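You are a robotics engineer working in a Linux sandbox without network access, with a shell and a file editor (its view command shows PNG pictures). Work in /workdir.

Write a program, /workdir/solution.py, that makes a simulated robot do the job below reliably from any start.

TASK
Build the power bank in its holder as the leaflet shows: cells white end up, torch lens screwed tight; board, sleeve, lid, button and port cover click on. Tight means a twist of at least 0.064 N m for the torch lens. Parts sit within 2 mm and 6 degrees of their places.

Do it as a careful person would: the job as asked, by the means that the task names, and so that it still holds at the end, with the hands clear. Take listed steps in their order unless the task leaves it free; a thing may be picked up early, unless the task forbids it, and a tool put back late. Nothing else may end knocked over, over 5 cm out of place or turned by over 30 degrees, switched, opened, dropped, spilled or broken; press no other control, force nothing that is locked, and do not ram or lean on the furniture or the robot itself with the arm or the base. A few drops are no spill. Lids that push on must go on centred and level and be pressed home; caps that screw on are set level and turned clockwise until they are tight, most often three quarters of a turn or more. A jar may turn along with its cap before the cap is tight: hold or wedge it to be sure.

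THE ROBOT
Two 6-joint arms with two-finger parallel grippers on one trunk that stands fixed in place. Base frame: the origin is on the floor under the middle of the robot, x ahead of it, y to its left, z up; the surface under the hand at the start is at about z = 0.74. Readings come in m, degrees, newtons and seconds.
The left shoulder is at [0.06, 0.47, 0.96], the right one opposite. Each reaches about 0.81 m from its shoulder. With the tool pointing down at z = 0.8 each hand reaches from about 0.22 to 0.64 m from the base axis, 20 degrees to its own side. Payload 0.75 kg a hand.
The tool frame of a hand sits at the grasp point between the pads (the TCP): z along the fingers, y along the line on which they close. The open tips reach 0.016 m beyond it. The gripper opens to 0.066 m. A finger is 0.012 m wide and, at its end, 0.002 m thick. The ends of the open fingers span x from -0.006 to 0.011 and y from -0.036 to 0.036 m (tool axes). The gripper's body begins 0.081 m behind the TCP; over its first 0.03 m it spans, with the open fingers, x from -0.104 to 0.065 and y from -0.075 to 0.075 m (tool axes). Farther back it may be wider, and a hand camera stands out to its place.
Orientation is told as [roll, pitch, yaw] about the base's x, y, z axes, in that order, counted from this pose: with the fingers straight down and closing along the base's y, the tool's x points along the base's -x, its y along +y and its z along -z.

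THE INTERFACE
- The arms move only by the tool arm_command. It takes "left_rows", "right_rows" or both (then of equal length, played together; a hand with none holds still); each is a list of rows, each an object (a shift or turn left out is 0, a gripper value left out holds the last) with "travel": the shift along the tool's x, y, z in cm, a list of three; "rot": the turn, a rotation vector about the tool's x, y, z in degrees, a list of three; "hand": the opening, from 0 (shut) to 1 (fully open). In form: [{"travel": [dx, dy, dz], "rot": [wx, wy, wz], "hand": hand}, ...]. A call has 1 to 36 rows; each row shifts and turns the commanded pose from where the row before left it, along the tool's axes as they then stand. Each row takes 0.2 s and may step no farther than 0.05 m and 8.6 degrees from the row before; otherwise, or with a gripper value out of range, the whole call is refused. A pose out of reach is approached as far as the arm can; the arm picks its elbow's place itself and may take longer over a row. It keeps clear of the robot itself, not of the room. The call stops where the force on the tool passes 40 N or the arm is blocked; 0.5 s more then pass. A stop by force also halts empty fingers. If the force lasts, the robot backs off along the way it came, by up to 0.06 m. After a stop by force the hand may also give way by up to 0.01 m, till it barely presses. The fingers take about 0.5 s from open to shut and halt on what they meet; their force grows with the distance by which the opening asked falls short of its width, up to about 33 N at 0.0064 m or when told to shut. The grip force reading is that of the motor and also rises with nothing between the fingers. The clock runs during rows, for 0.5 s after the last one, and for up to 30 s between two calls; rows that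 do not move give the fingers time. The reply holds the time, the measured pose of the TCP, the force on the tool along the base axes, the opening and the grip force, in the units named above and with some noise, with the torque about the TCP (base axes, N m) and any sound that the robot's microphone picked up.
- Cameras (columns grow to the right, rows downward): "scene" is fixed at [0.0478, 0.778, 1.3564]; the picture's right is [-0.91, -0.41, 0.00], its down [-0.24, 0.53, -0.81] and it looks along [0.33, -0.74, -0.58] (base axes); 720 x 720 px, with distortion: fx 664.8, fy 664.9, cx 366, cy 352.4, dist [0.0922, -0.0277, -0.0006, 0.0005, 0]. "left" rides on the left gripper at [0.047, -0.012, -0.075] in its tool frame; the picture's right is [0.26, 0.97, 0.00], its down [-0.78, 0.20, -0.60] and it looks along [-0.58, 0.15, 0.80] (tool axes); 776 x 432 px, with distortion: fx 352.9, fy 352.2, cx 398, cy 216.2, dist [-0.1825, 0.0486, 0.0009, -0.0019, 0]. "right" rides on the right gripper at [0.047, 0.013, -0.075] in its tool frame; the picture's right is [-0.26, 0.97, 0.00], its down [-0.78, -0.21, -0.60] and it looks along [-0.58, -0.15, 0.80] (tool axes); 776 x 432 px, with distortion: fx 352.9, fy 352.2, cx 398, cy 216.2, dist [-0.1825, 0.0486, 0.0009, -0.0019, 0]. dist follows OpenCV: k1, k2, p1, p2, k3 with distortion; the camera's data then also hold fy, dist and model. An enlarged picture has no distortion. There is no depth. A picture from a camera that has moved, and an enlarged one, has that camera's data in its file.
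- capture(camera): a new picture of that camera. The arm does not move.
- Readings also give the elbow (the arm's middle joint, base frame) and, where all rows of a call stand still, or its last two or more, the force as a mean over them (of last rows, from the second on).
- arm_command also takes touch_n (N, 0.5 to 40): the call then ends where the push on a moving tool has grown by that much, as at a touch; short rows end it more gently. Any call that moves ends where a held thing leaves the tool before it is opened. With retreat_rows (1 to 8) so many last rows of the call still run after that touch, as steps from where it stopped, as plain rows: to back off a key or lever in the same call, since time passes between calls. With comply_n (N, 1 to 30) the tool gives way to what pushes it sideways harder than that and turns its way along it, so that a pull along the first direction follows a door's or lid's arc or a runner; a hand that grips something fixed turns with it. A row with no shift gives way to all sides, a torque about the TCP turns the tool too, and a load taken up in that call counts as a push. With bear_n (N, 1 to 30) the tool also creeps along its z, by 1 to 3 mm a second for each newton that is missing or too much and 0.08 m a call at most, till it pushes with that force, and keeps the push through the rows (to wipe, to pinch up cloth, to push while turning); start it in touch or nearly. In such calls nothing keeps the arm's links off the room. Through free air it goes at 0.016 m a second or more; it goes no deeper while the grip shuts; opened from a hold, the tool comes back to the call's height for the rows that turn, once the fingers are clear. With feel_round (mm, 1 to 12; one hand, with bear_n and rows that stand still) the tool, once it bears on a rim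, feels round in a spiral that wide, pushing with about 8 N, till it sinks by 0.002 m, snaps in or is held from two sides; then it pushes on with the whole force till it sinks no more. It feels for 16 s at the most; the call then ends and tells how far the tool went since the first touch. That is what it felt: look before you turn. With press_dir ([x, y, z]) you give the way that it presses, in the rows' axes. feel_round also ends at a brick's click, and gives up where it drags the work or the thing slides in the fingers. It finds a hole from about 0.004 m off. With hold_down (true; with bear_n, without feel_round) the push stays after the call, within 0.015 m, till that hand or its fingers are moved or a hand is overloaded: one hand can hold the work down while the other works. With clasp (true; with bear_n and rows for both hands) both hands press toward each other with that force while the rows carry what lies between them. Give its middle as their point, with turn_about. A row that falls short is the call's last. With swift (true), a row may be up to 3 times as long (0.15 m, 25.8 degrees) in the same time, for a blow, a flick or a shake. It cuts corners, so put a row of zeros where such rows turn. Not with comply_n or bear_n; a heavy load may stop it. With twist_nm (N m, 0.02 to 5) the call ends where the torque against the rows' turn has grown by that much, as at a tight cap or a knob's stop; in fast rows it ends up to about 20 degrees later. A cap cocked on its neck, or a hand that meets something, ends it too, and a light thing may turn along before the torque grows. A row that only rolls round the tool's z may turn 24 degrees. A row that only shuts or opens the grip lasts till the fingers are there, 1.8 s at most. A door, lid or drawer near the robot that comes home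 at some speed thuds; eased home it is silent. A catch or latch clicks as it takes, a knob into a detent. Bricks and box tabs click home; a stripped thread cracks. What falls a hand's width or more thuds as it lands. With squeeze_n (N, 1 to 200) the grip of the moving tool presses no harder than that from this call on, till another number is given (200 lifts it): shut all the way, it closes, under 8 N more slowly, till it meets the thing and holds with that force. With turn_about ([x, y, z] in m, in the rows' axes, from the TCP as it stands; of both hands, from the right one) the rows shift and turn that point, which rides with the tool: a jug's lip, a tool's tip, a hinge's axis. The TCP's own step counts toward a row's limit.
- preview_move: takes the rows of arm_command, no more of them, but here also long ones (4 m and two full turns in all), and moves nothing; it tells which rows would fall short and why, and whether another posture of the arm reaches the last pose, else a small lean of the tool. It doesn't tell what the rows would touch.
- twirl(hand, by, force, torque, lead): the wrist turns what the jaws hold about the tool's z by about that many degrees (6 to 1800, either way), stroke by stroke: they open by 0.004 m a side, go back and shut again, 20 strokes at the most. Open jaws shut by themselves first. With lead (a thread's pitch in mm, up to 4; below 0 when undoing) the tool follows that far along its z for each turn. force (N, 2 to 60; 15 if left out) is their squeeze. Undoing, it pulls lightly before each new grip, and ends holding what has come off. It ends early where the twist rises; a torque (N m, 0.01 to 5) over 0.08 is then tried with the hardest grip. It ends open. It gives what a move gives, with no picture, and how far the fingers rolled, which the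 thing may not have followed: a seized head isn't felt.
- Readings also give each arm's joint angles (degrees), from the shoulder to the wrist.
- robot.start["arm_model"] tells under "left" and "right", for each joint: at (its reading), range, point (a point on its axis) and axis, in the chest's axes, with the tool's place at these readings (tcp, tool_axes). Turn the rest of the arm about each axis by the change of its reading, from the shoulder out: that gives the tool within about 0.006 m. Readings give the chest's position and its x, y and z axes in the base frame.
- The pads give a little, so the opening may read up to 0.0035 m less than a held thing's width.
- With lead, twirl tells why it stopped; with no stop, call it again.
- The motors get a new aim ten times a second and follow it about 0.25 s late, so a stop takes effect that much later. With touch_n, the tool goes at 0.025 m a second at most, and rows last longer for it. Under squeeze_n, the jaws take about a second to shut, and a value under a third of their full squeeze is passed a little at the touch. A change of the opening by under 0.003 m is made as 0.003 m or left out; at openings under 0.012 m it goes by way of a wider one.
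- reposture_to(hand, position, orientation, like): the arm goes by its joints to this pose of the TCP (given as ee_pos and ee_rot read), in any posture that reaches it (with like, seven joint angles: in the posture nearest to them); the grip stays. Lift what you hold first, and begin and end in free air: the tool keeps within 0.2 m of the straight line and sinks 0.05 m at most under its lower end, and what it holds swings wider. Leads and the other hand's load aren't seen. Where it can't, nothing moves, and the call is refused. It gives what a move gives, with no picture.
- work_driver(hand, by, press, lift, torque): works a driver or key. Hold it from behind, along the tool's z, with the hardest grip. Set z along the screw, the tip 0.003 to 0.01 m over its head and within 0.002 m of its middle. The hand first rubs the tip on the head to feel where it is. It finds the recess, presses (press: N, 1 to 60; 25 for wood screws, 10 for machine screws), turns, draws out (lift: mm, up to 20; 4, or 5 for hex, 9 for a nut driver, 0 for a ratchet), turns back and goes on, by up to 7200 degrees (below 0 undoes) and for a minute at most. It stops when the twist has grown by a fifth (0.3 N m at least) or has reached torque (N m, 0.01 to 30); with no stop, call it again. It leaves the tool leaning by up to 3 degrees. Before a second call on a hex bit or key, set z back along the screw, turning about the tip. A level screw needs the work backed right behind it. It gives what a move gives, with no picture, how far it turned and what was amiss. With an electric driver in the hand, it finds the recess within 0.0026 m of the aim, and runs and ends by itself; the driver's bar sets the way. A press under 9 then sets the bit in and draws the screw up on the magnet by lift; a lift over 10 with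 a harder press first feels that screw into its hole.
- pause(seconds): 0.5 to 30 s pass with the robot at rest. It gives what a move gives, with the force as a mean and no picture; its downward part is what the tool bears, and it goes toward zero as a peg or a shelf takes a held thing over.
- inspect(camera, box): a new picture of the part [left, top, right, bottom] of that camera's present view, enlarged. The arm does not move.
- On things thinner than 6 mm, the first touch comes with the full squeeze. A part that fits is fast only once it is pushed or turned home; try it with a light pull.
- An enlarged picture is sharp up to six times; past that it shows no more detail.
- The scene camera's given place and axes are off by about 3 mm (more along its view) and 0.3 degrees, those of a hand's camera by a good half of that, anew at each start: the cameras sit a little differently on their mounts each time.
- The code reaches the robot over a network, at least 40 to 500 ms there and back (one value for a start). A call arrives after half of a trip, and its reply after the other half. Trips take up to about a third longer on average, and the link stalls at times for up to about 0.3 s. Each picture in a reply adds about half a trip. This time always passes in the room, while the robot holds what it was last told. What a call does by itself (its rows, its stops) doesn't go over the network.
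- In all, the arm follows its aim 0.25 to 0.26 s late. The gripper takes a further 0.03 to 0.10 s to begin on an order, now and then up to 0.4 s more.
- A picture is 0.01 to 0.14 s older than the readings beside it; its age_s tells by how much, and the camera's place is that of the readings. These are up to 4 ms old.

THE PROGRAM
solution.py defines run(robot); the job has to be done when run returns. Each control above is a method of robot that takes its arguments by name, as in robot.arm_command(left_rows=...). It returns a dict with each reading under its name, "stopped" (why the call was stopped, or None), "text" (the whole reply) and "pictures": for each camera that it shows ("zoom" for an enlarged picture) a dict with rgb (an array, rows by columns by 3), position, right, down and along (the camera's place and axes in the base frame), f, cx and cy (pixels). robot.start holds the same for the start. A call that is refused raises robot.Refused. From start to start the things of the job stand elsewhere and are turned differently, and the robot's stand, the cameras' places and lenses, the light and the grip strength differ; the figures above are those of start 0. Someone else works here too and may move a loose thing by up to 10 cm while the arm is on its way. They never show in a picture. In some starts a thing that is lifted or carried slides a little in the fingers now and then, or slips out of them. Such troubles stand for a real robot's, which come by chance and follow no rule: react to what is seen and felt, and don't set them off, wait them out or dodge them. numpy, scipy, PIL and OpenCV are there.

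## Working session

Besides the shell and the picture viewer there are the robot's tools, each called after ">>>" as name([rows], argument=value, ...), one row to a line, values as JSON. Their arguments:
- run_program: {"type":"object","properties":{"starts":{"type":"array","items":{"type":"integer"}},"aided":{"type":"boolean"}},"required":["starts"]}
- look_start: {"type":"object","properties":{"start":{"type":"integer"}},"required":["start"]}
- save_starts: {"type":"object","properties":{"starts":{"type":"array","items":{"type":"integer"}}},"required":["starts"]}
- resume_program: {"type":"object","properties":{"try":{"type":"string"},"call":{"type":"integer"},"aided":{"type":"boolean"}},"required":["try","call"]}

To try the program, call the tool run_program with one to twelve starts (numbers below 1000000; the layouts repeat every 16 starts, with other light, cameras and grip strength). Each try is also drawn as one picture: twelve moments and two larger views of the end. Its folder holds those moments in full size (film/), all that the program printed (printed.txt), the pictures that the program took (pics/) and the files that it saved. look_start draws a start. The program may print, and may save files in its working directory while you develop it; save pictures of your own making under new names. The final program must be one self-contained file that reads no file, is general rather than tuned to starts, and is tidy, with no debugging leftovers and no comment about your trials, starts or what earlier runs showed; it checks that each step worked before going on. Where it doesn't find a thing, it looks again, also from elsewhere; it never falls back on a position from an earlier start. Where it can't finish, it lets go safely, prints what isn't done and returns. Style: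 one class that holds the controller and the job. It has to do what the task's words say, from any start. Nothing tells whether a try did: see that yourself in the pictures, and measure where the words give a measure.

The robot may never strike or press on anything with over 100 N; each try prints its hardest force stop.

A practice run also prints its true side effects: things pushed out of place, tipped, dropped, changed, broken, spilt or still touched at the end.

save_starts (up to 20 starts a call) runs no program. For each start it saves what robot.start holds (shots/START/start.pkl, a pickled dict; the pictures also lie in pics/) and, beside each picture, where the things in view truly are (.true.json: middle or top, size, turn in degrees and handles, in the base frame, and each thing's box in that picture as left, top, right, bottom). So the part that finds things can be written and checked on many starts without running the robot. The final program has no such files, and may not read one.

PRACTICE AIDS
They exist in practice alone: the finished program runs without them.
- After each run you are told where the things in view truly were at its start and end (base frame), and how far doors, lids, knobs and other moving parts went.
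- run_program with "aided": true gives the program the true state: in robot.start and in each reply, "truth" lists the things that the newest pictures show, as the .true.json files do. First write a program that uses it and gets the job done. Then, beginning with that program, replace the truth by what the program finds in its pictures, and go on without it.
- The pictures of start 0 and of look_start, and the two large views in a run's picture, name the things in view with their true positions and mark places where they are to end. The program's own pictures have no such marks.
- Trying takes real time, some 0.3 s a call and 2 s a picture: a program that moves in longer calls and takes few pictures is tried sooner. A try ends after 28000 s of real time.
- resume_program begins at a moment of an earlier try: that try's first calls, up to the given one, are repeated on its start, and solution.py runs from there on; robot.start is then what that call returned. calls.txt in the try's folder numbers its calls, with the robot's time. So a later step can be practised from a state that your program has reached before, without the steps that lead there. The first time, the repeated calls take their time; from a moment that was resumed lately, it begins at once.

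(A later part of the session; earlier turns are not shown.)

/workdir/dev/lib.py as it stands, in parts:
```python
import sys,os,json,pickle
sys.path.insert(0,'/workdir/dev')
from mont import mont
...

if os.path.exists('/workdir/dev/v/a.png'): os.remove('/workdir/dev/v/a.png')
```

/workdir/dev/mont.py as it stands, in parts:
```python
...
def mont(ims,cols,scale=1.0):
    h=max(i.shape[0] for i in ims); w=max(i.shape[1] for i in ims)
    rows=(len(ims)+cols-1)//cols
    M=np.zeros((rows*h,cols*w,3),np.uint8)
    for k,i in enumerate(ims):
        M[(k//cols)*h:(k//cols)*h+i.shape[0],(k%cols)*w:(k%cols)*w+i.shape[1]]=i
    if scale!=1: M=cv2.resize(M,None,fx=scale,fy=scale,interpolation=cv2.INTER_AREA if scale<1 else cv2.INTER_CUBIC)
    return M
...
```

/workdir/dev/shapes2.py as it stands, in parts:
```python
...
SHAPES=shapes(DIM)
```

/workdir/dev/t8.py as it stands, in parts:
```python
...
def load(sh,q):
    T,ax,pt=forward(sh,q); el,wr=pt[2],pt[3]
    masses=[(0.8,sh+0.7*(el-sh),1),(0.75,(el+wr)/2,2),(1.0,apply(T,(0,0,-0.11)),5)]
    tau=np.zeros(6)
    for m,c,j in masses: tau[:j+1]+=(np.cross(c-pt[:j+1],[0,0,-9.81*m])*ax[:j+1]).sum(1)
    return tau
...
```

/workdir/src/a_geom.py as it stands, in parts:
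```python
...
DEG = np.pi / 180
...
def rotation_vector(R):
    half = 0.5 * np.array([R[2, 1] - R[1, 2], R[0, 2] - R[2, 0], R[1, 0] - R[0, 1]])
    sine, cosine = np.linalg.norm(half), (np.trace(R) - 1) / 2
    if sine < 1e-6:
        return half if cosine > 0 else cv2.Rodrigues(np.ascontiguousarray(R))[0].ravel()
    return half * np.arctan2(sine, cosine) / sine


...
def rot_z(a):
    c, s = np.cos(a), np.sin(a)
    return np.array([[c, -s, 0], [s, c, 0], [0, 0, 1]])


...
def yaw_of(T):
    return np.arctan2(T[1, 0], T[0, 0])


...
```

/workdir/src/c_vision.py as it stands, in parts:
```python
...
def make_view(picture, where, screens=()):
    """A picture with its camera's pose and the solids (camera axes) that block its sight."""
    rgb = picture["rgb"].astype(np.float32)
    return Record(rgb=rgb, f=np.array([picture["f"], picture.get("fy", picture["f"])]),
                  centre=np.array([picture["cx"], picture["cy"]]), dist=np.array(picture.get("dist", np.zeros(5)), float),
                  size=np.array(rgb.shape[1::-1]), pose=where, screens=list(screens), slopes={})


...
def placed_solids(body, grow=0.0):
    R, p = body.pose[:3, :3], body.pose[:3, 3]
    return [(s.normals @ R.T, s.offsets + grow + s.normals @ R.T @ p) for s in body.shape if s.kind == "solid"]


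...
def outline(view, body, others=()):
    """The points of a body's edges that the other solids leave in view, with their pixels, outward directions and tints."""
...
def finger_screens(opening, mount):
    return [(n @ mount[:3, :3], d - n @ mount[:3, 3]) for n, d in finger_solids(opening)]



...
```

```bash
cd /workdir; cat dev/shapes2.py dev/harness.py dev/seed1.py dev/x1.py mk.sh
```

```text
DIM=dict(sx=144.,sy=74.,sd=5.7,sz=6.85,hz=6.2,tl=110.9,tw=47.8,tz=17.45,til=108.,tiw=45.,tfz=8.5,
 dl=107.,dw=44.,dh=24.,dd=18.9,cd=17.8,ch=64.6,cw=14.5,ct=17.7,cb=7.,bl=106.1,bw=43.1,bh=1.3,bp=11.9,bz=1.85,
 rl=99.9,rw=37.9,rh=1.6,rd=5.,rdz=1.75,rcl=23.3,rcw=11.4,rcz=9.8,rpx=34.,rpd=5.7,rpz=9.8,
 sl=106.8,sw=43.9,sh=11.3,shd=12.8,shz=9.3,srl=105.8,srw=43.4,
 vl=114.1,vw=51.3,vh=82.,vil=110.9,viw=47.8,vc=3.,
 ll=114.3,lw=51.4,lh=16.,lbx=-38.,lbd=18.2,lbz=22.,lyd=5.9,lyz=22.1,lhx=-12.,lhd=13.6,lpx=35.,lpl=24.7,lpw=16.7,lsz=4.,
 ol=95.9,ow=37.5,oh=5.7,obx=-38.,obd=13.6,obz=10.,oyd=5.,oyz=10.8,ocl=18.,ocw=12.,ocz=12.,ocx=0.,
 nd=27.1,nh=12.,ng=20.3,kl=28.05,kw=20.2,kh=8.3,kt=3.1,ud=12.8,uh=9.)
def shapes(D):
    D=Record(**D); S={}; H=hole_places()
    screws=corners(D.sx,D.sy)
    S['holder']=[top_edge(circles(D.sd,screws,12),D.sz,BLUE),foot_edge(circles(D.sd,screws,12),D.hz,BLUE),
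        top_edge(oblong(D.tl,D.tw,2),D.tz,DARK),hole_edge(oblong(D.til,D.tiw,1),D.tz,None,DARK),
        *walls(D.tl,D.tw,5,D.tz,1.5),block(91,68,0,8),block(132,40,0,8)]
    S['deep']=[top_edge(oblong(D.dl,D.dw),D.dh,RED,BRIGHT),foot_edge(oblong(D.dl,D.dw),0,RED),marking(circles(D.dd,H),D.dh,DARK),
        flanks(0.1,2,22,RED,corners(D.dl,D.dw)),block(D.dl,D.dw,0,D.dh)]
    S['cell']=[flanks(D.cd,3,62,GREEN),foot_edge(circles(D.cd),0.5,GREEN),marking(circles(D.cw),D.ch,(1,0,0)),top_edge(circles(D.ct),D.ch-0.3,GREEN),drum(D.cd,0,D.ch)]
    S['blue']=[top_edge(oblong(D.bl,D.bw),D.bh,BLUE),foot_edge(oblong(D.bl,D.bw),0,BLUE),marking(circles(D.bp,H,gap=0.55),D.bz,(1,0,0)),block(D.bl,D.bw,0,D.bh)]
    posts=[(D.rpx,0),(-D.rpx,0)]
    S['red']=[top_edge(oblong(D.rl,D.rw),D.rh,RED),foot_edge(oblong(D.rl,D.rw),0,RED),marking(circles(D.rd,H,10),D.rdz,UNRED),
        top_edge(oblong(D.rcl,D.rcw),D.rcz,(-1,0,0)),foot_edge(oblong(D.rcl,D.rcw),D.rh,(-1,0,0)),top_edge(circles(D.rpd,posts,12),D.rpz,UNRED),
        block(D.rl,D.rw,0,D.rh),block(D.rcl,D.rcw,0,D.rcz)]+[drum(D.rpd,0,D.rpz,p) for p in posts]
    S['shallow']=[marking(circles(D.shd,H),D.shz,DARK),foot_edge(oblong(D.sl,D.sw),0,BLUE),top_edge(oblong(D.srl,D.srw,2),D.sh,BLUE),
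        block(D.sl,D.sw,0,D.shz),*walls(D.srl,D.srw,0,D.sh,2.2)]
    S['sleeve']=[top_edge(oblong(D.vl,D.vw,3),D.vh,BLUE,PALE),marking(oblong(D.vil,D.viw,2),D.vh,(0,0,-1)),foot_edge(oblong(D.vl,D.vw,3),0,BLUE),
        flanks(2*D.vc,3,79,BLUE,corners(D.vl,D.vw,D.vc)),*walls(D.vl,D.vw,0,D.vh,1.6,D.vc)]
    S['lid']=[top_edge(oblong(D.ll,D.lw,3),D.lh,DARK,BRIGHT),foot_edge(oblong(D.ll,D.lw,3),D.lsz,DARK),
        top_edge(circles(D.lbd,[(D.lbx,0)],24),D.lbz,BRIGHT),marking(circles(D.lyd,[(D.lbx,0)],16),D.lyz,YELLOW),
        top_edge(circles(D.lhd,[(D.lhx,0)]),D.lh,DARK),top_edge(oblong(D.lpl,D.lpw,at=(D.lpx,0)),D.lh,DARK),
        block(D.ll,D.lw,D.lsz,D.lh,3),drum(D.lbd,0,D.lbz,(D.lbx,0))]
    S['board']=[top_edge(oblong(D.ol,D.ow,2),D.oh,GREEN),foot_edge(oblong(D.ol,D.ow,2),D.oh-1.6,GREEN),top_edge(circles(D.obd,[(D.obx,0)]),D.obz,RED),
        marking(circles(D.oyd,[(D.obx,0)],14),D.oyz,YELLOW),top_edge(oblong(D.ocl,D.ocw,at=(D.ocx,0)),D.ocz,RED),foot_edge(oblong(D.ocl,D.ocw,at=(D.ocx,0)),D.oh,RED),
        block(D.ol,D.ow,D.oh-1.6,D.oh,2),block(D.ocl,D.ocw,5,D.ocz,at=(D.ocx,0)),drum(D.obd,5,D.obz,(D.obx,0)),block(6,13,5,14,at=(24,0)),block(6,13,5,14,at=(38,0)),block(6,6,5,11,at=(-16,0))]
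    S['lens']=[marking(circles(D.ng,count=32),D.nh,BRIGHT),top_edge(circles(D.nd,count=40),D.nh,BLUE,BLUE),drum(D.nd,0,D.nh)]
    S['cover']=[top_edge(oblong(D.kl,D.kw,1,step=1),D.kh,BLUE),foot_edge(oblong(D.kl,D.kw,1,step=1),D.kh-D.kt,BLUE),block(D.kl,D.kw,D.kh-D.kt,D.kh,1)]
    S['button']=[top_edge(circles(D.ud,count=32),D.uh-0.5,RED),foot_edge(circles(D.ud,count=32),0,RED),flanks(D.ud,1,8,RED,step=1),drum(D.ud,0,D.uh)]
    return S
SHAPES=shapes(DIM)

import pickle,time,os,json,functools
np.set_printoptions(suppress=True,precision=2,linewidth=200)
U6=np.r_[[1000]*3,[1/DEG]*3]
NAMES={'blue contact plate':'blue','deep cell frame':'deep','round cell':'cell','shallow cell frame':'shallow','red contact plate':'red','charger board':'board','power bank sleeve':'sleeve','power bank lid':'lid'}
LOG=[None]
def say(*a):
    if LOG[0] is None: LOG[0]=open('log.txt','w')
    print(*a,file=LOG[0],flush=True)
def fmt(v): return '['+' '.join('%.1f'%x for x in v)+']'
def fp(T): return fmt(np.r_[T[:3,3]*1000,rotation_vector(T[:3,:3]@rot_z(-yaw_of(T)))[:2]/DEG,yaw_of(T)/DEG])
class Proxy:
    def __init__(s,robot,n=0): s.r=robot; s.start=robot.start; s.n=n; s.Refused=robot.Refused; s.tape=open('tape.pkl','wb'); s.keep('start',{},robot.start)
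    def keep(s,name,kw,r):
        r=dict(r); r['pictures']={k:{a:b for a,b in p.items() if a!='rgb'} for k,p in r.get('pictures',{}).items()}
        pickle.dump((s.n,name,kw,r),s.tape); s.tape.flush()
    def __getattr__(s,name):
        def call(**kw):
            r=getattr(s.r,name)(**kw); s.n+=1; s.keep(name,kw,r)
            extra=[l for l in r.get('text','').split('\n') if l and not l.startswith(('left_','right_','chest','t:','left joints','right joints','stops so far'))]
            if extra and name not in('capture','inspect'): say('   !',s.n,extra)
            return r
        return call
def cpu(): return time.process_time()
class Traced(Builder):
    VERBOSE=True
    def t(s): return '%d %.0fs'%(s.robot.n,s.reply['t'])
    def look(s,arm,*a,**k):
        c=cpu(); v=super().look(arm,*a,**k)
        say(s.t(),'look',arm.name,'cpu%.1f'%(cpu()-c),' '.join('%s%s:%d/%.2f/%.0f'%(t.kind,'' if t.seen.good else '?',t.seen.count,t.seen.share,t.seen.surprise) for t in s.things if t.seen and t.seen.count>12 and (not t.seen.good or t is arm.held or t.seen.surprise>8)))
        if arm.held: say('      in hand',fmt(difference(inverse(arm.held.in_hand),arm.held.in_hand0)*U6) if hasattr(arm.held,'in_hand0') else '')
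        s.snap(arm,v); return v
    def snap(s,arm,v):
        with open('views.pkl','ab') as f: pickle.dump((s.robot.n,arm.name,v.pose,s.reply[arm.name+'_width'],nudged(arm.mount,arm.error[MOUNT]),[(t.kind,t.pose,t.seen and t.seen.good,t is arm.held) for t in s.things]),f)
    def attach(s,arm,part,*a):
        super().attach(arm,part,*a); part.in_hand0=inverse(part.in_hand); say(s.t(),'attach',part.kind,'width %.1f'%(s.reply[arm.name+'_width']*1000),s.reply[arm.name+'_gripper_force'])
    def steer(s,arm,goal,slack,point=TIP_MIDDLE,**k):
        s.watch=(goal,point); say(s.t(),'steer from',fmt(s.miss(arm,goal,point)*U6),'lag',fmt(s.lag(arm)/DEG*10)); r=super().steer(arm,goal,slack,point,**k); s.watch=None; return r
    watch=None
    def send(s,arm,*a,**k):
        r=super().send(arm,*a,**k)
        if s.watch is not None and s.VERBOSE: say('     ',s.robot.n,fmt(s.miss(arm,*s.watch)*U6),'lag',fmt(s.lag(arm)/DEG*10),'F',fmt(s.reply[arm.name+'_ft_force']))
        return r
    def checkpoint(s,name):
        d={k:v for k,v in s.__dict__.items() if k not in('robot','reply')}
        pickle.dump((s.robot.n,d,{k:v for k,v in s.reply.items() if k!='pictures'}),open('ck_%s.pkl'%name,'wb')); say(s.t(),'CHECKPOINT',name,s.robot.n)
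    @classmethod
    def resume(cls,robot,path):
        n,d,reply=pickle.load(open(path,'rb')); s=cls.__new__(cls); s.__dict__.update(d); s.robot=Proxy(robot,n); s.reply=reply
        for t in s.things: t.shape=SHAPES[t.kind]
        return s
    def report(s):
        for a in s.arms: say(a.name,'err',fmt(a.error[JOINTS]/DEG),fmt(a.error[BASE]*U6),fmt(a.error[DRIFT]*U6),fmt(a.error[MOUNT]*U6),'sd mount',fmt(np.sqrt(np.diag(s.spread))[a.slot[MOUNT]]*U6))

def seed(s):
    for t in s.robot.start['truth']:
        k=NAMES[t['name']]; z=t['foot_top_z'][0]
        s.add_thing(k,flat_pose(*t['centre'][:2],z,t['yaw']*DEG),spread_of((3,3,0.1 if z==0.74 else 1),(0.1,0.1,2)))
    for k,x,y,a in(('lid',0.490,-0.225,-90),('holder',0.528,0.1,-90),('lens',0.3538,0.3482,0),('cover',0.3827,0.2633,165),('button',0.6188,0.4326,0)):
        s.add_thing(k,flat_pose(x,y,0.74,a*DEG),spread_of((3,3,0.1),(0.1,0.1,2)))
    H=s.all_of('holder')[0].pose[:3,3]; n=unit([1,0,-0.35])
    s.fixtures=[(np.array([-n,(0,1,0),(0,-1,0),UP]),np.array([-n@(H+(0.10,0,0)),H[1]+0.2,-H[1]+0.2,1.05])),(np.array([[-1.,0,0]]),np.array([-H[0]-0.27]))]
    for arm in s.arms[::-1]:
        side=np.sign(arm.shoulder[1])
        for (x,y,z),yaw,lean in(((0.36,0.3,0.98),0,20),((0.42,0.15,0.92),-60,0),((0.42,0.25,0.92),60,20),((0.35,0.2,0.90),0,-10)):
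            s.travel(arm,pose(rot_z(yaw*side*DEG)@DOWN@rot_y(lean*DEG),(x,y*side,z)),0); s.look(arm)
        s.park(arm) if side<0 else None
    s.report()

def run(robot):
    s=Traced(Proxy(robot)); seed(s); s.checkpoint('survey')
    H=s.all_of('holder')[0]; part=s.all_of('blue')[0]; arm=s.arms[0]
    goal=lambda z: H.pose@pose(None,(0,0,z*MM))
    c=s.best_carry(arm,part,part.pose,goal(22),0.03); say('carry',c.cost,c.grip.lean/DEG,fp(inverse(c.grip.pose)))
    s.pick(part,c)
    s.travel(arm,s.tool_for(arm,goal(40),c.place)); s.look(arm)
    s.slide(arm,s.tool_for(arm,goal(27),c.place)); s.look(arm); s.checkpoint('blue_hover')
    s.steer(arm,s.tool_for(arm,goal(22),c.place),(0.35,1,0.8,0.25),part.in_hand[:3,3],tries=20); s.look(arm)
    say('rel',fp(inverse(H.pose)@part.pose))
    s.set_fingers(arm,0.052); s.detach(arm,spread_of((1,1,4),(4,2,1))); part.pose=goal(9)
    s.slide(arm,shifted(s.tool(arm),0.04*UP)); s.look(arm); say('rel',fp(inverse(H.pose)@part.pose)); s.report(); s.checkpoint('blue')
#!/bin/bash
# usage: mk.sh dev/files...
cd /workdir; cat src/a_geom.py src/b_shapes.py dev/shapes2.py src/c_vision.py src/d_parts.py $(ls src/e_*.py 2>/dev/null) src/f_main.py "$@" > solution.py; python3 -m py_compile solution.py
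```

>>> run_program(starts=[1], aided=true)

```text
start 1: the program ran to its end; ended at 77 s after 41 calls; force stops 0; side effects: none; picture: runs/016_start1/film.png
truly, at the start (base frame, m): blue contact plate middle [0.401, -0.06, 0.752], turned -94.0 degrees; deep cell frame middle [0.407, 0.142, 0.752], turned -98.0 degrees; round cell middle [0.557, 0.377, 0.776], turned -90.0 degrees; round cell middle [0.557, 0.341, 0.776], turned -90.0 degrees; round cell middle [0.557, 0.305, 0.776], turned -90.0 degrees; round cell middle [0.557, 0.269, 0.776], turned -90.0 degrees; round cell middle [0.588, 0.192, 0.772], turned 165.0 degrees; round cell middle [0.419, 0.412, 0.772], turned 161.0 degrees; round cell middle [0.458, 0.241, 0.772], turned -157.0 degrees; round cell middle [0.519, 0.305, 0.776], turned -90.0 degrees; round cell middle [0.519, 0.269, 0.776], turned -90.0 degrees; round cell middle [0.519, 0.233, 0.776], turned -90.0 degrees; shallow cell frame middle [0.442, -0.353, 0.746], turned 15.0 degrees; red contact plate middle [0.489, -0.066, 0.756], turned -94.0 degrees; charger board middle [0.709, -0.255, 0.747], turned 106.0 degrees; power bank sleeve middle [0.576, -0.25, 0.781], turned -75.0 degrees
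truly, at the end (base frame, m): blue contact plate middle [0.527, 0.1, 0.75], turned -90.0 degrees; deep cell frame middle [0.407, 0.142, 0.752], turned -98.0 degrees; round cell middle [0.557, 0.377, 0.776], turned -90.0 degrees; round cell middle [0.557, 0.341, 0.776], turned -90.0 degrees; round cell middle [0.557, 0.305, 0.776], turned -90.0 degrees; round cell middle [0.557, 0.269, 0.776], turned -90.0 degrees; round cell middle [0.588, 0.192, 0.772], turned 165.0 degrees; round cell middle [0.419, 0.412, 0.772], turned 161.0 degrees; round cell middle [0.458, 0.241, 0.772], turned -157.0 degrees; round cell middle [0.519, 0.305, 0.776], turned -90.0 degrees; round cell middle [0.519, 0.269, 0.776], turned -90.0 degrees; round cell middle [0.519, 0.233, 0.776], turned -90.0 degrees; shallow cell frame middle [0.442, -0.353, 0.746], turned 15.0 degrees; red contact plate middle [0.489, -0.066, 0.756], turned -94.0 degrees; charger board middle [0.709, -0.255, 0.747], turned 106.0 degrees; power bank sleeve middle [0.576, -0.25, 0.781], turned -75.0 degrees
```

```bash
cd /workdir/runs/016_start1; ls . pics; cat log.txt
```

```text
.:
calls.txt
ck_blue.pkl
ck_blue_hover.pkl
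ck_survey.pkl
film
film.png
log.txt
pics
printed.txt
solution.py
tape.pkl
views.pkl

pics:
000_left.json
000_left.png
000_right.json
000_right.png
000_scene.json
000_scene.png
002_right.json
002_right.png
005_right.json
005_right.png
008_right.json
008_right.png
010_right.json
010_right.png
014_left.json
014_left.png
017_left.json
017_left.png
020_left.json
020_left.png
022_left.json
022_left.png
025_left.json
025_left.png
036_left.json
036_left.png
039_left.json
039_left.png
042_left.json
042_left.png
047_left.json
047_left.png
051_left.json
051_left.png
2 5s look right cpu0.2 
4 10s look right cpu0.3 
6 16s look right cpu0.1 
8 20s look right cpu0.1 
11 30s look left cpu0.2 holder?:17/0.06/3
13 35s look left cpu0.3 
15 41s look left cpu0.1 
17 46s look left cpu0.2 
left err [-0.4 -0.0 -0.2 1.4 1.1 0.8] [3.0 -1.0 -1.0 -0.0 0.1 -0.0] [-0.0 0.2 0.1 0.0 -0.0 0.0] [-1.6 0.7 3.1 0.1 -0.1 0.0] sd mount [0.5 0.5 1.1 0.1 0.1 0.2]
right err [-0.1 -0.1 -0.3 1.1 -1.2 -1.8] [-2.5 -2.6 -1.8 0.2 0.2 -0.0] [-0.0 0.1 -0.0 0.0 0.0 0.0] [1.1 0.3 -1.7 -0.1 0.0 -0.0] sd mount [0.5 0.5 1.3 0.1 0.1 0.2]
17 46s CHECKPOINT survey 17
carry 3.471083869756872 16.0 [17.1 0.0 19.4 178.2 -0.0 180.0]
19 54s look left cpu0.1 
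20 56s steer from [-1.9 -2.3 -3.6 -0.5 0.0 -0.2] lag [0.4 6.8 5.0 -4.2 -4.5 3.3]
      21 [-0.7 1.2 -1.7 0.7 -0.0 -0.1] lag [0.6 2.7 8.1 -4.2 -5.0 5.3] F [0.7 -2.1 0.9]
      22 [0.7 -0.8 2.0 0.4 -0.3 -0.1] lag [0.3 0.0 6.1 -3.5 -3.4 6.1] F [1.6 -2.7 0.6]
      23 [-0.1 -0.3 2.5 1.5 -0.8 0.5] lag [0.5 -0.1 2.7 -2.3 0.6 2.6] F [2.2 -1.9 -0.2]
      24 [-2.1 -0.2 -1.9 0.0 0.4 -0.1] lag [-1.7 0.0 0.6 -0.8 -0.2 -1.8] F [-1.1 2.1 0.3]
      25 [-1.2 0.3 -1.3 0.2 0.3 -0.1] lag [-1.4 0.6 4.5 -5.2 -2.5 4.8] F [2.5 -2.6 -0.2]
      26 [1.0 -0.0 1.0 0.3 -0.1 0.2] lag [-1.4 -0.3 3.5 -2.7 -2.1 1.2] F [0.5 -0.7 0.4]
27 63s attach blue width 41.8 32.6
29 64s look left cpu0.1 blue:163/1.00/9
      in hand [-1.0 -0.2 -1.5 4.3 -0.1 -0.6]
31 69s look left cpu0.1 blue:163/1.00/0 cell?:13/0.00/0 cell?:30/0.40/0
      in hand [-0.9 -0.3 -1.5 4.5 -0.2 -0.5]
33 70s look left cpu0.1 blue:162/0.99/0 cell?:18/0.22/3
      in hand [-0.8 -0.3 -1.5 4.4 -0.1 -0.5]
33 70s CHECKPOINT blue_hover 33
33 70s steer from [1.7 0.9 -3.6 0.2 -0.2 -0.0] lag [-0.4 7.0 -2.0 4.9 -4.4 -2.5]
      34 [0.1 2.0 -2.1 0.0 0.3 0.2] lag [1.4 7.5 1.3 4.2 -7.0 -1.5] F [-4.3 2.2 2.6]
      35 [-2.0 -0.0 1.1 -0.5 0.8 -0.2] lag [1.2 6.9 0.6 2.2 -1.0 -0.6] F [-2.0 1.7 1.3]
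      36 [-0.5 0.7 1.0 -0.1 0.2 -0.2] lag [0.1 1.7 2.0 3.5 2.4 -0.3] F [0.8 0.1 -0.2]
      37 [-0.3 0.2 1.0 -0.2 0.1 -0.0] lag [-0.3 0.6 2.7 4.7 1.9 -1.3] F [0.9 -1.0 -1.7]
38 74s look left cpu0.1 blue:162/0.97/0 cell?:14/0.14/2 holder?:73/0.49/7
      in hand [-0.8 -0.3 -1.4 4.7 -0.2 -0.5]
rel [-0.2 0.1 21.0 -0.3 0.3 0.0]
41 77s look left cpu0.2 cell?:36/0.50/0
rel [-0.0 -0.9 8.8 -1.2 -0.2 0.1]
left err [-0.3 -0.3 -0.1 1.4 1.1 0.9] [3.7 -1.9 -0.4 0.1 0.3 -0.0] [0.1 0.0 -0.1 0.0 0.0 -0.0] [-1.5 0.4 3.5 0.1 -0.1 0.0] sd mount [0.3 0.4 0.9 0.1 0.1 0.2]
right err [-0.2 -0.1 -0.2 1.1 -1.2 -1.8] [-2.3 -2.3 -1.7 0.2 0.2 -0.0] [-0.0 0.1 -0.0 0.0 0.0 0.0] [1.1 0.3 -1.7 -0.1 0.0 -0.0] sd mount [0.5 0.5 1.3 0.1 0.1 0.2]
41 77s CHECKPOINT blue 41
```

View /workdir/runs/016_start1/film.png

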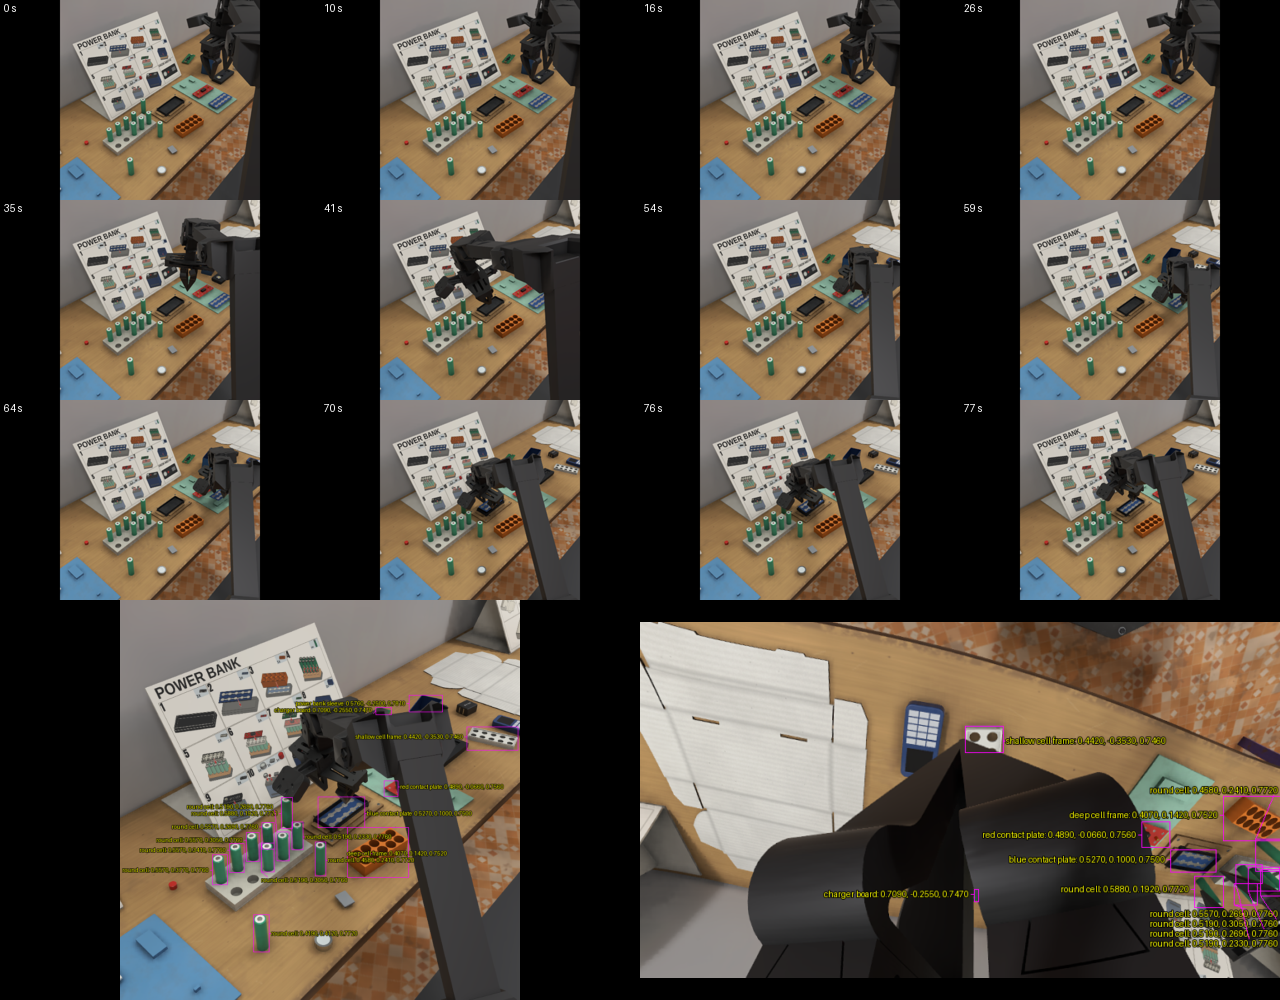

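```bash
cd /workdir; cat dev/mont.py | head -30; cat runs/016_start1/calls.txt | head -30; cat runs/016_start1/pics/025_left.json | head -c 900
```

```text
import sys,cv2,numpy as np
def mont(ims,cols,scale=1.0):
    h=max(i.shape[0] for i in ims); w=max(i.shape[1] for i in ims)
    rows=(len(ims)+cols-1)//cols
    M=np.zeros((rows*h,cols*w,3),np.uint8)
    for k,i in enumerate(ims):
        M[(k//cols)*h:(k//cols)*h+i.shape[0],(k%cols)*w:(k%cols)*w+i.shape[1]]=i
    if scale!=1: M=cv2.resize(M,None,fx=scale,fy=scale,interpolation=cv2.INTER_AREA if scale<1 else cv2.INTER_CUBIC)
    return M
if __name__=='__main__':
    out,cols,scale=sys.argv[1],int(sys.argv[2]),float(sys.argv[3])
    ims=[]
    for f in sys.argv[4:]:
        i=cv2.imread(f); cv2.putText(i,f[-34:],(4,16),0,0.55,(0,255,255),1); ims.append(i)
    cv2.imwrite(out,mont(ims,cols,scale))
1 4.8 s arm_command
2 4.9 s capture
3 9.7 s arm_command
4 9.8 s capture
5 15.6 s arm_command
6 15.6 s capture
7 20.2 s arm_command
8 20.3 s capture
9 26.2 s arm_command
10 30.4 s arm_command
11 30.5 s capture
12 35.3 s arm_command
13 35.4 s capture
14 41.1 s arm_command
15 41.2 s capture
16 45.8 s arm_command
17 45.9 s capture
18 54.0 s arm_command
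19 54.1 s capture
20 55.5 s arm_command
21 56.5 s arm_command
22 57.5 s arm_command
23 58.5 s arm_command
24 59.5 s arm_command
25 60.4 s arm_command
26 61.4 s arm_command
27 62.8 s arm_command
28 64.4 s arm_command
29 64.5 s capture
30 68.6 s arm_command
{"position": [0.414, -0.0611, 0.8884], "right": [-0.9749, -0.2055, 0.0856], "down": [-0.1643, 0.9236, 0.3463], "along": [-0.1502, 0.3236, -0.9342], "f": 352.9, "cx": 398.0, "cy": 216.2, "fy": 352.2, "dist": [-0.1825, 0.0486, 0.0009, -0.0019, 0], "model": "radial", "age_s": 0.044}
```

```bash
cd /workdir; cat > dev/core.py <<'EOF'
import glob,os,sys,json,pickle
for _f in ['src/a_geom.py','src/b_shapes.py','dev/shapes2.py','src/c_vision.py','src/d_parts.py']+sorted(glob.glob('/workdir/src/e_*.py'))+['src/f_main.py']:
    _p=os.path.join('/workdir',_f); exec(compile(open(_p).read(),_p,'exec'))
sys.path.insert(0,'/workdir/dev')
from mont import mont
np.set_printoptions(suppress=True,precision=2,linewidth=200)
U6=np.r_[[1000]*3,[1/DEG]*3]
def fmt(v): return '['+' '.join('%.1f'%x for x in v)+']'
def fp(T): return fmt(np.r_[T[:3,3]*1000,rotation_vector(T[:3,:3]@rot_z(-yaw_of(T)))[:2]/DEG,yaw_of(T)/DEG])
def loadall(path):
    out=[]
    with open(path,'rb') as f:
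        while True:
            try: out.append(pickle.load(f))
            except EOFError: return out
def rundir(r):
    c=sorted(glob.glob('/workdir/runs/%03d_*'%int(r))) if str(r).isdigit() else [r]
    return c[0]
def load_pic(png):
    p=json.load(open(png[:-4]+'.json')); p['rgb']=cv2.imread(png)[:,:,::-1].copy(); return p
def views_of(r):
    """call number -> (view, things)"""
    d=rundir(r); tape=loadall(d+'/tape.pkl'); shots=[t for t in tape if t[1] in('capture','inspect')]
    pngs=[p for p in sorted(glob.glob(d+'/pics/*.png'),key=lambda p:int(os.path.basename(p).split('_')[0])) if not os.path.basename(p).startswith('000')]
    pngs=pngs[len(pngs)-len(shots):] if len(pngs)>=len(shots) else pngs
    file={t[0]:p for t,p in zip(shots,pngs)}
    out={}
    for n,name,P,w,mount,things in loadall(d+'/views.pkl'):
        if n in file: out[n]=(file[n],name,P,w,mount,things)
    return out
def open_view(rec):
    f,name,P,w,mount,things=rec
    v=make_view(load_pic(f),P,finger_screens(w,mount)); v.name=name; v.width=w; v.mount=mount
    return v,[Record(kind=k,pose=T,shape=SHAPES[k],good=g,held=h) for k,T,g,h in things]
def overlay(v,things,scale=2,crop=None,label=''):
    im=np.clip(v.rgb,0,255).astype(np.uint8)[:,:,::-1]
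    x0,y0,x1,y1=crop or (0,0,*v.size)
    im=cv2.resize(im[y0:y1,x0:x1],None,fx=scale,fy=scale,interpolation=cv2.INTER_CUBIC)
    for t in things:
        e=outline(v,t,[s for o in things if o is not t for s in placed_solids(o)])
        if e is None: continue
        col=(0,255,255) if getattr(t,'good',True) else (255,0,255)
        for p in ((e.pixels-(x0,y0)+0.5)*scale-0.5): cv2.circle(im,(int(round(p[0])),int(round(p[1]))),0 if scale<1.5 else 1,col,-1)
    cv2.putText(im,label,(4,16),0,0.55,(0,255,0),1)
    return im
def save(im,path='/workdir/dev/v/a.png'):
    if os.path.exists(path): os.remove(path)
    cv2.imwrite(path,im)
EOF
cat > dev/show.py <<'EOF'
import sys; sys.path.insert(0,'/workdir/dev')
from core import *
import argparse
ap=argparse.ArgumentParser(); ap.add_argument('run'); ap.add_argument('n',nargs='*',type=int); ap.add_argument('-s',type=float,default=1); ap.add_argument('-c',type=int,nargs=4); ap.add_argument('-k',type=int,default=2); ap.add_argument('-p',action='store_true'); ap.add_argument('-o',default='a')
a=ap.parse_args(); V=views_of(a.run)
if not a.n: print(list(V)); sys.exit()
ims=[]
for n in a.n:
    n=min(V,key=lambda m:abs(m-n)); v,th=open_view(V[n]); ims.append(overlay(v,[] if a.p else th,a.s,a.c,'%d %s'%(n,v.name)))
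save(mont(ims,min(a.k,len(ims))),'/workdir/dev/v/%s.png'%a.o)
EOF
python3 dev/show.py 16 19 29 31 33 38 41 -s 1
```

```text
(no output)
```

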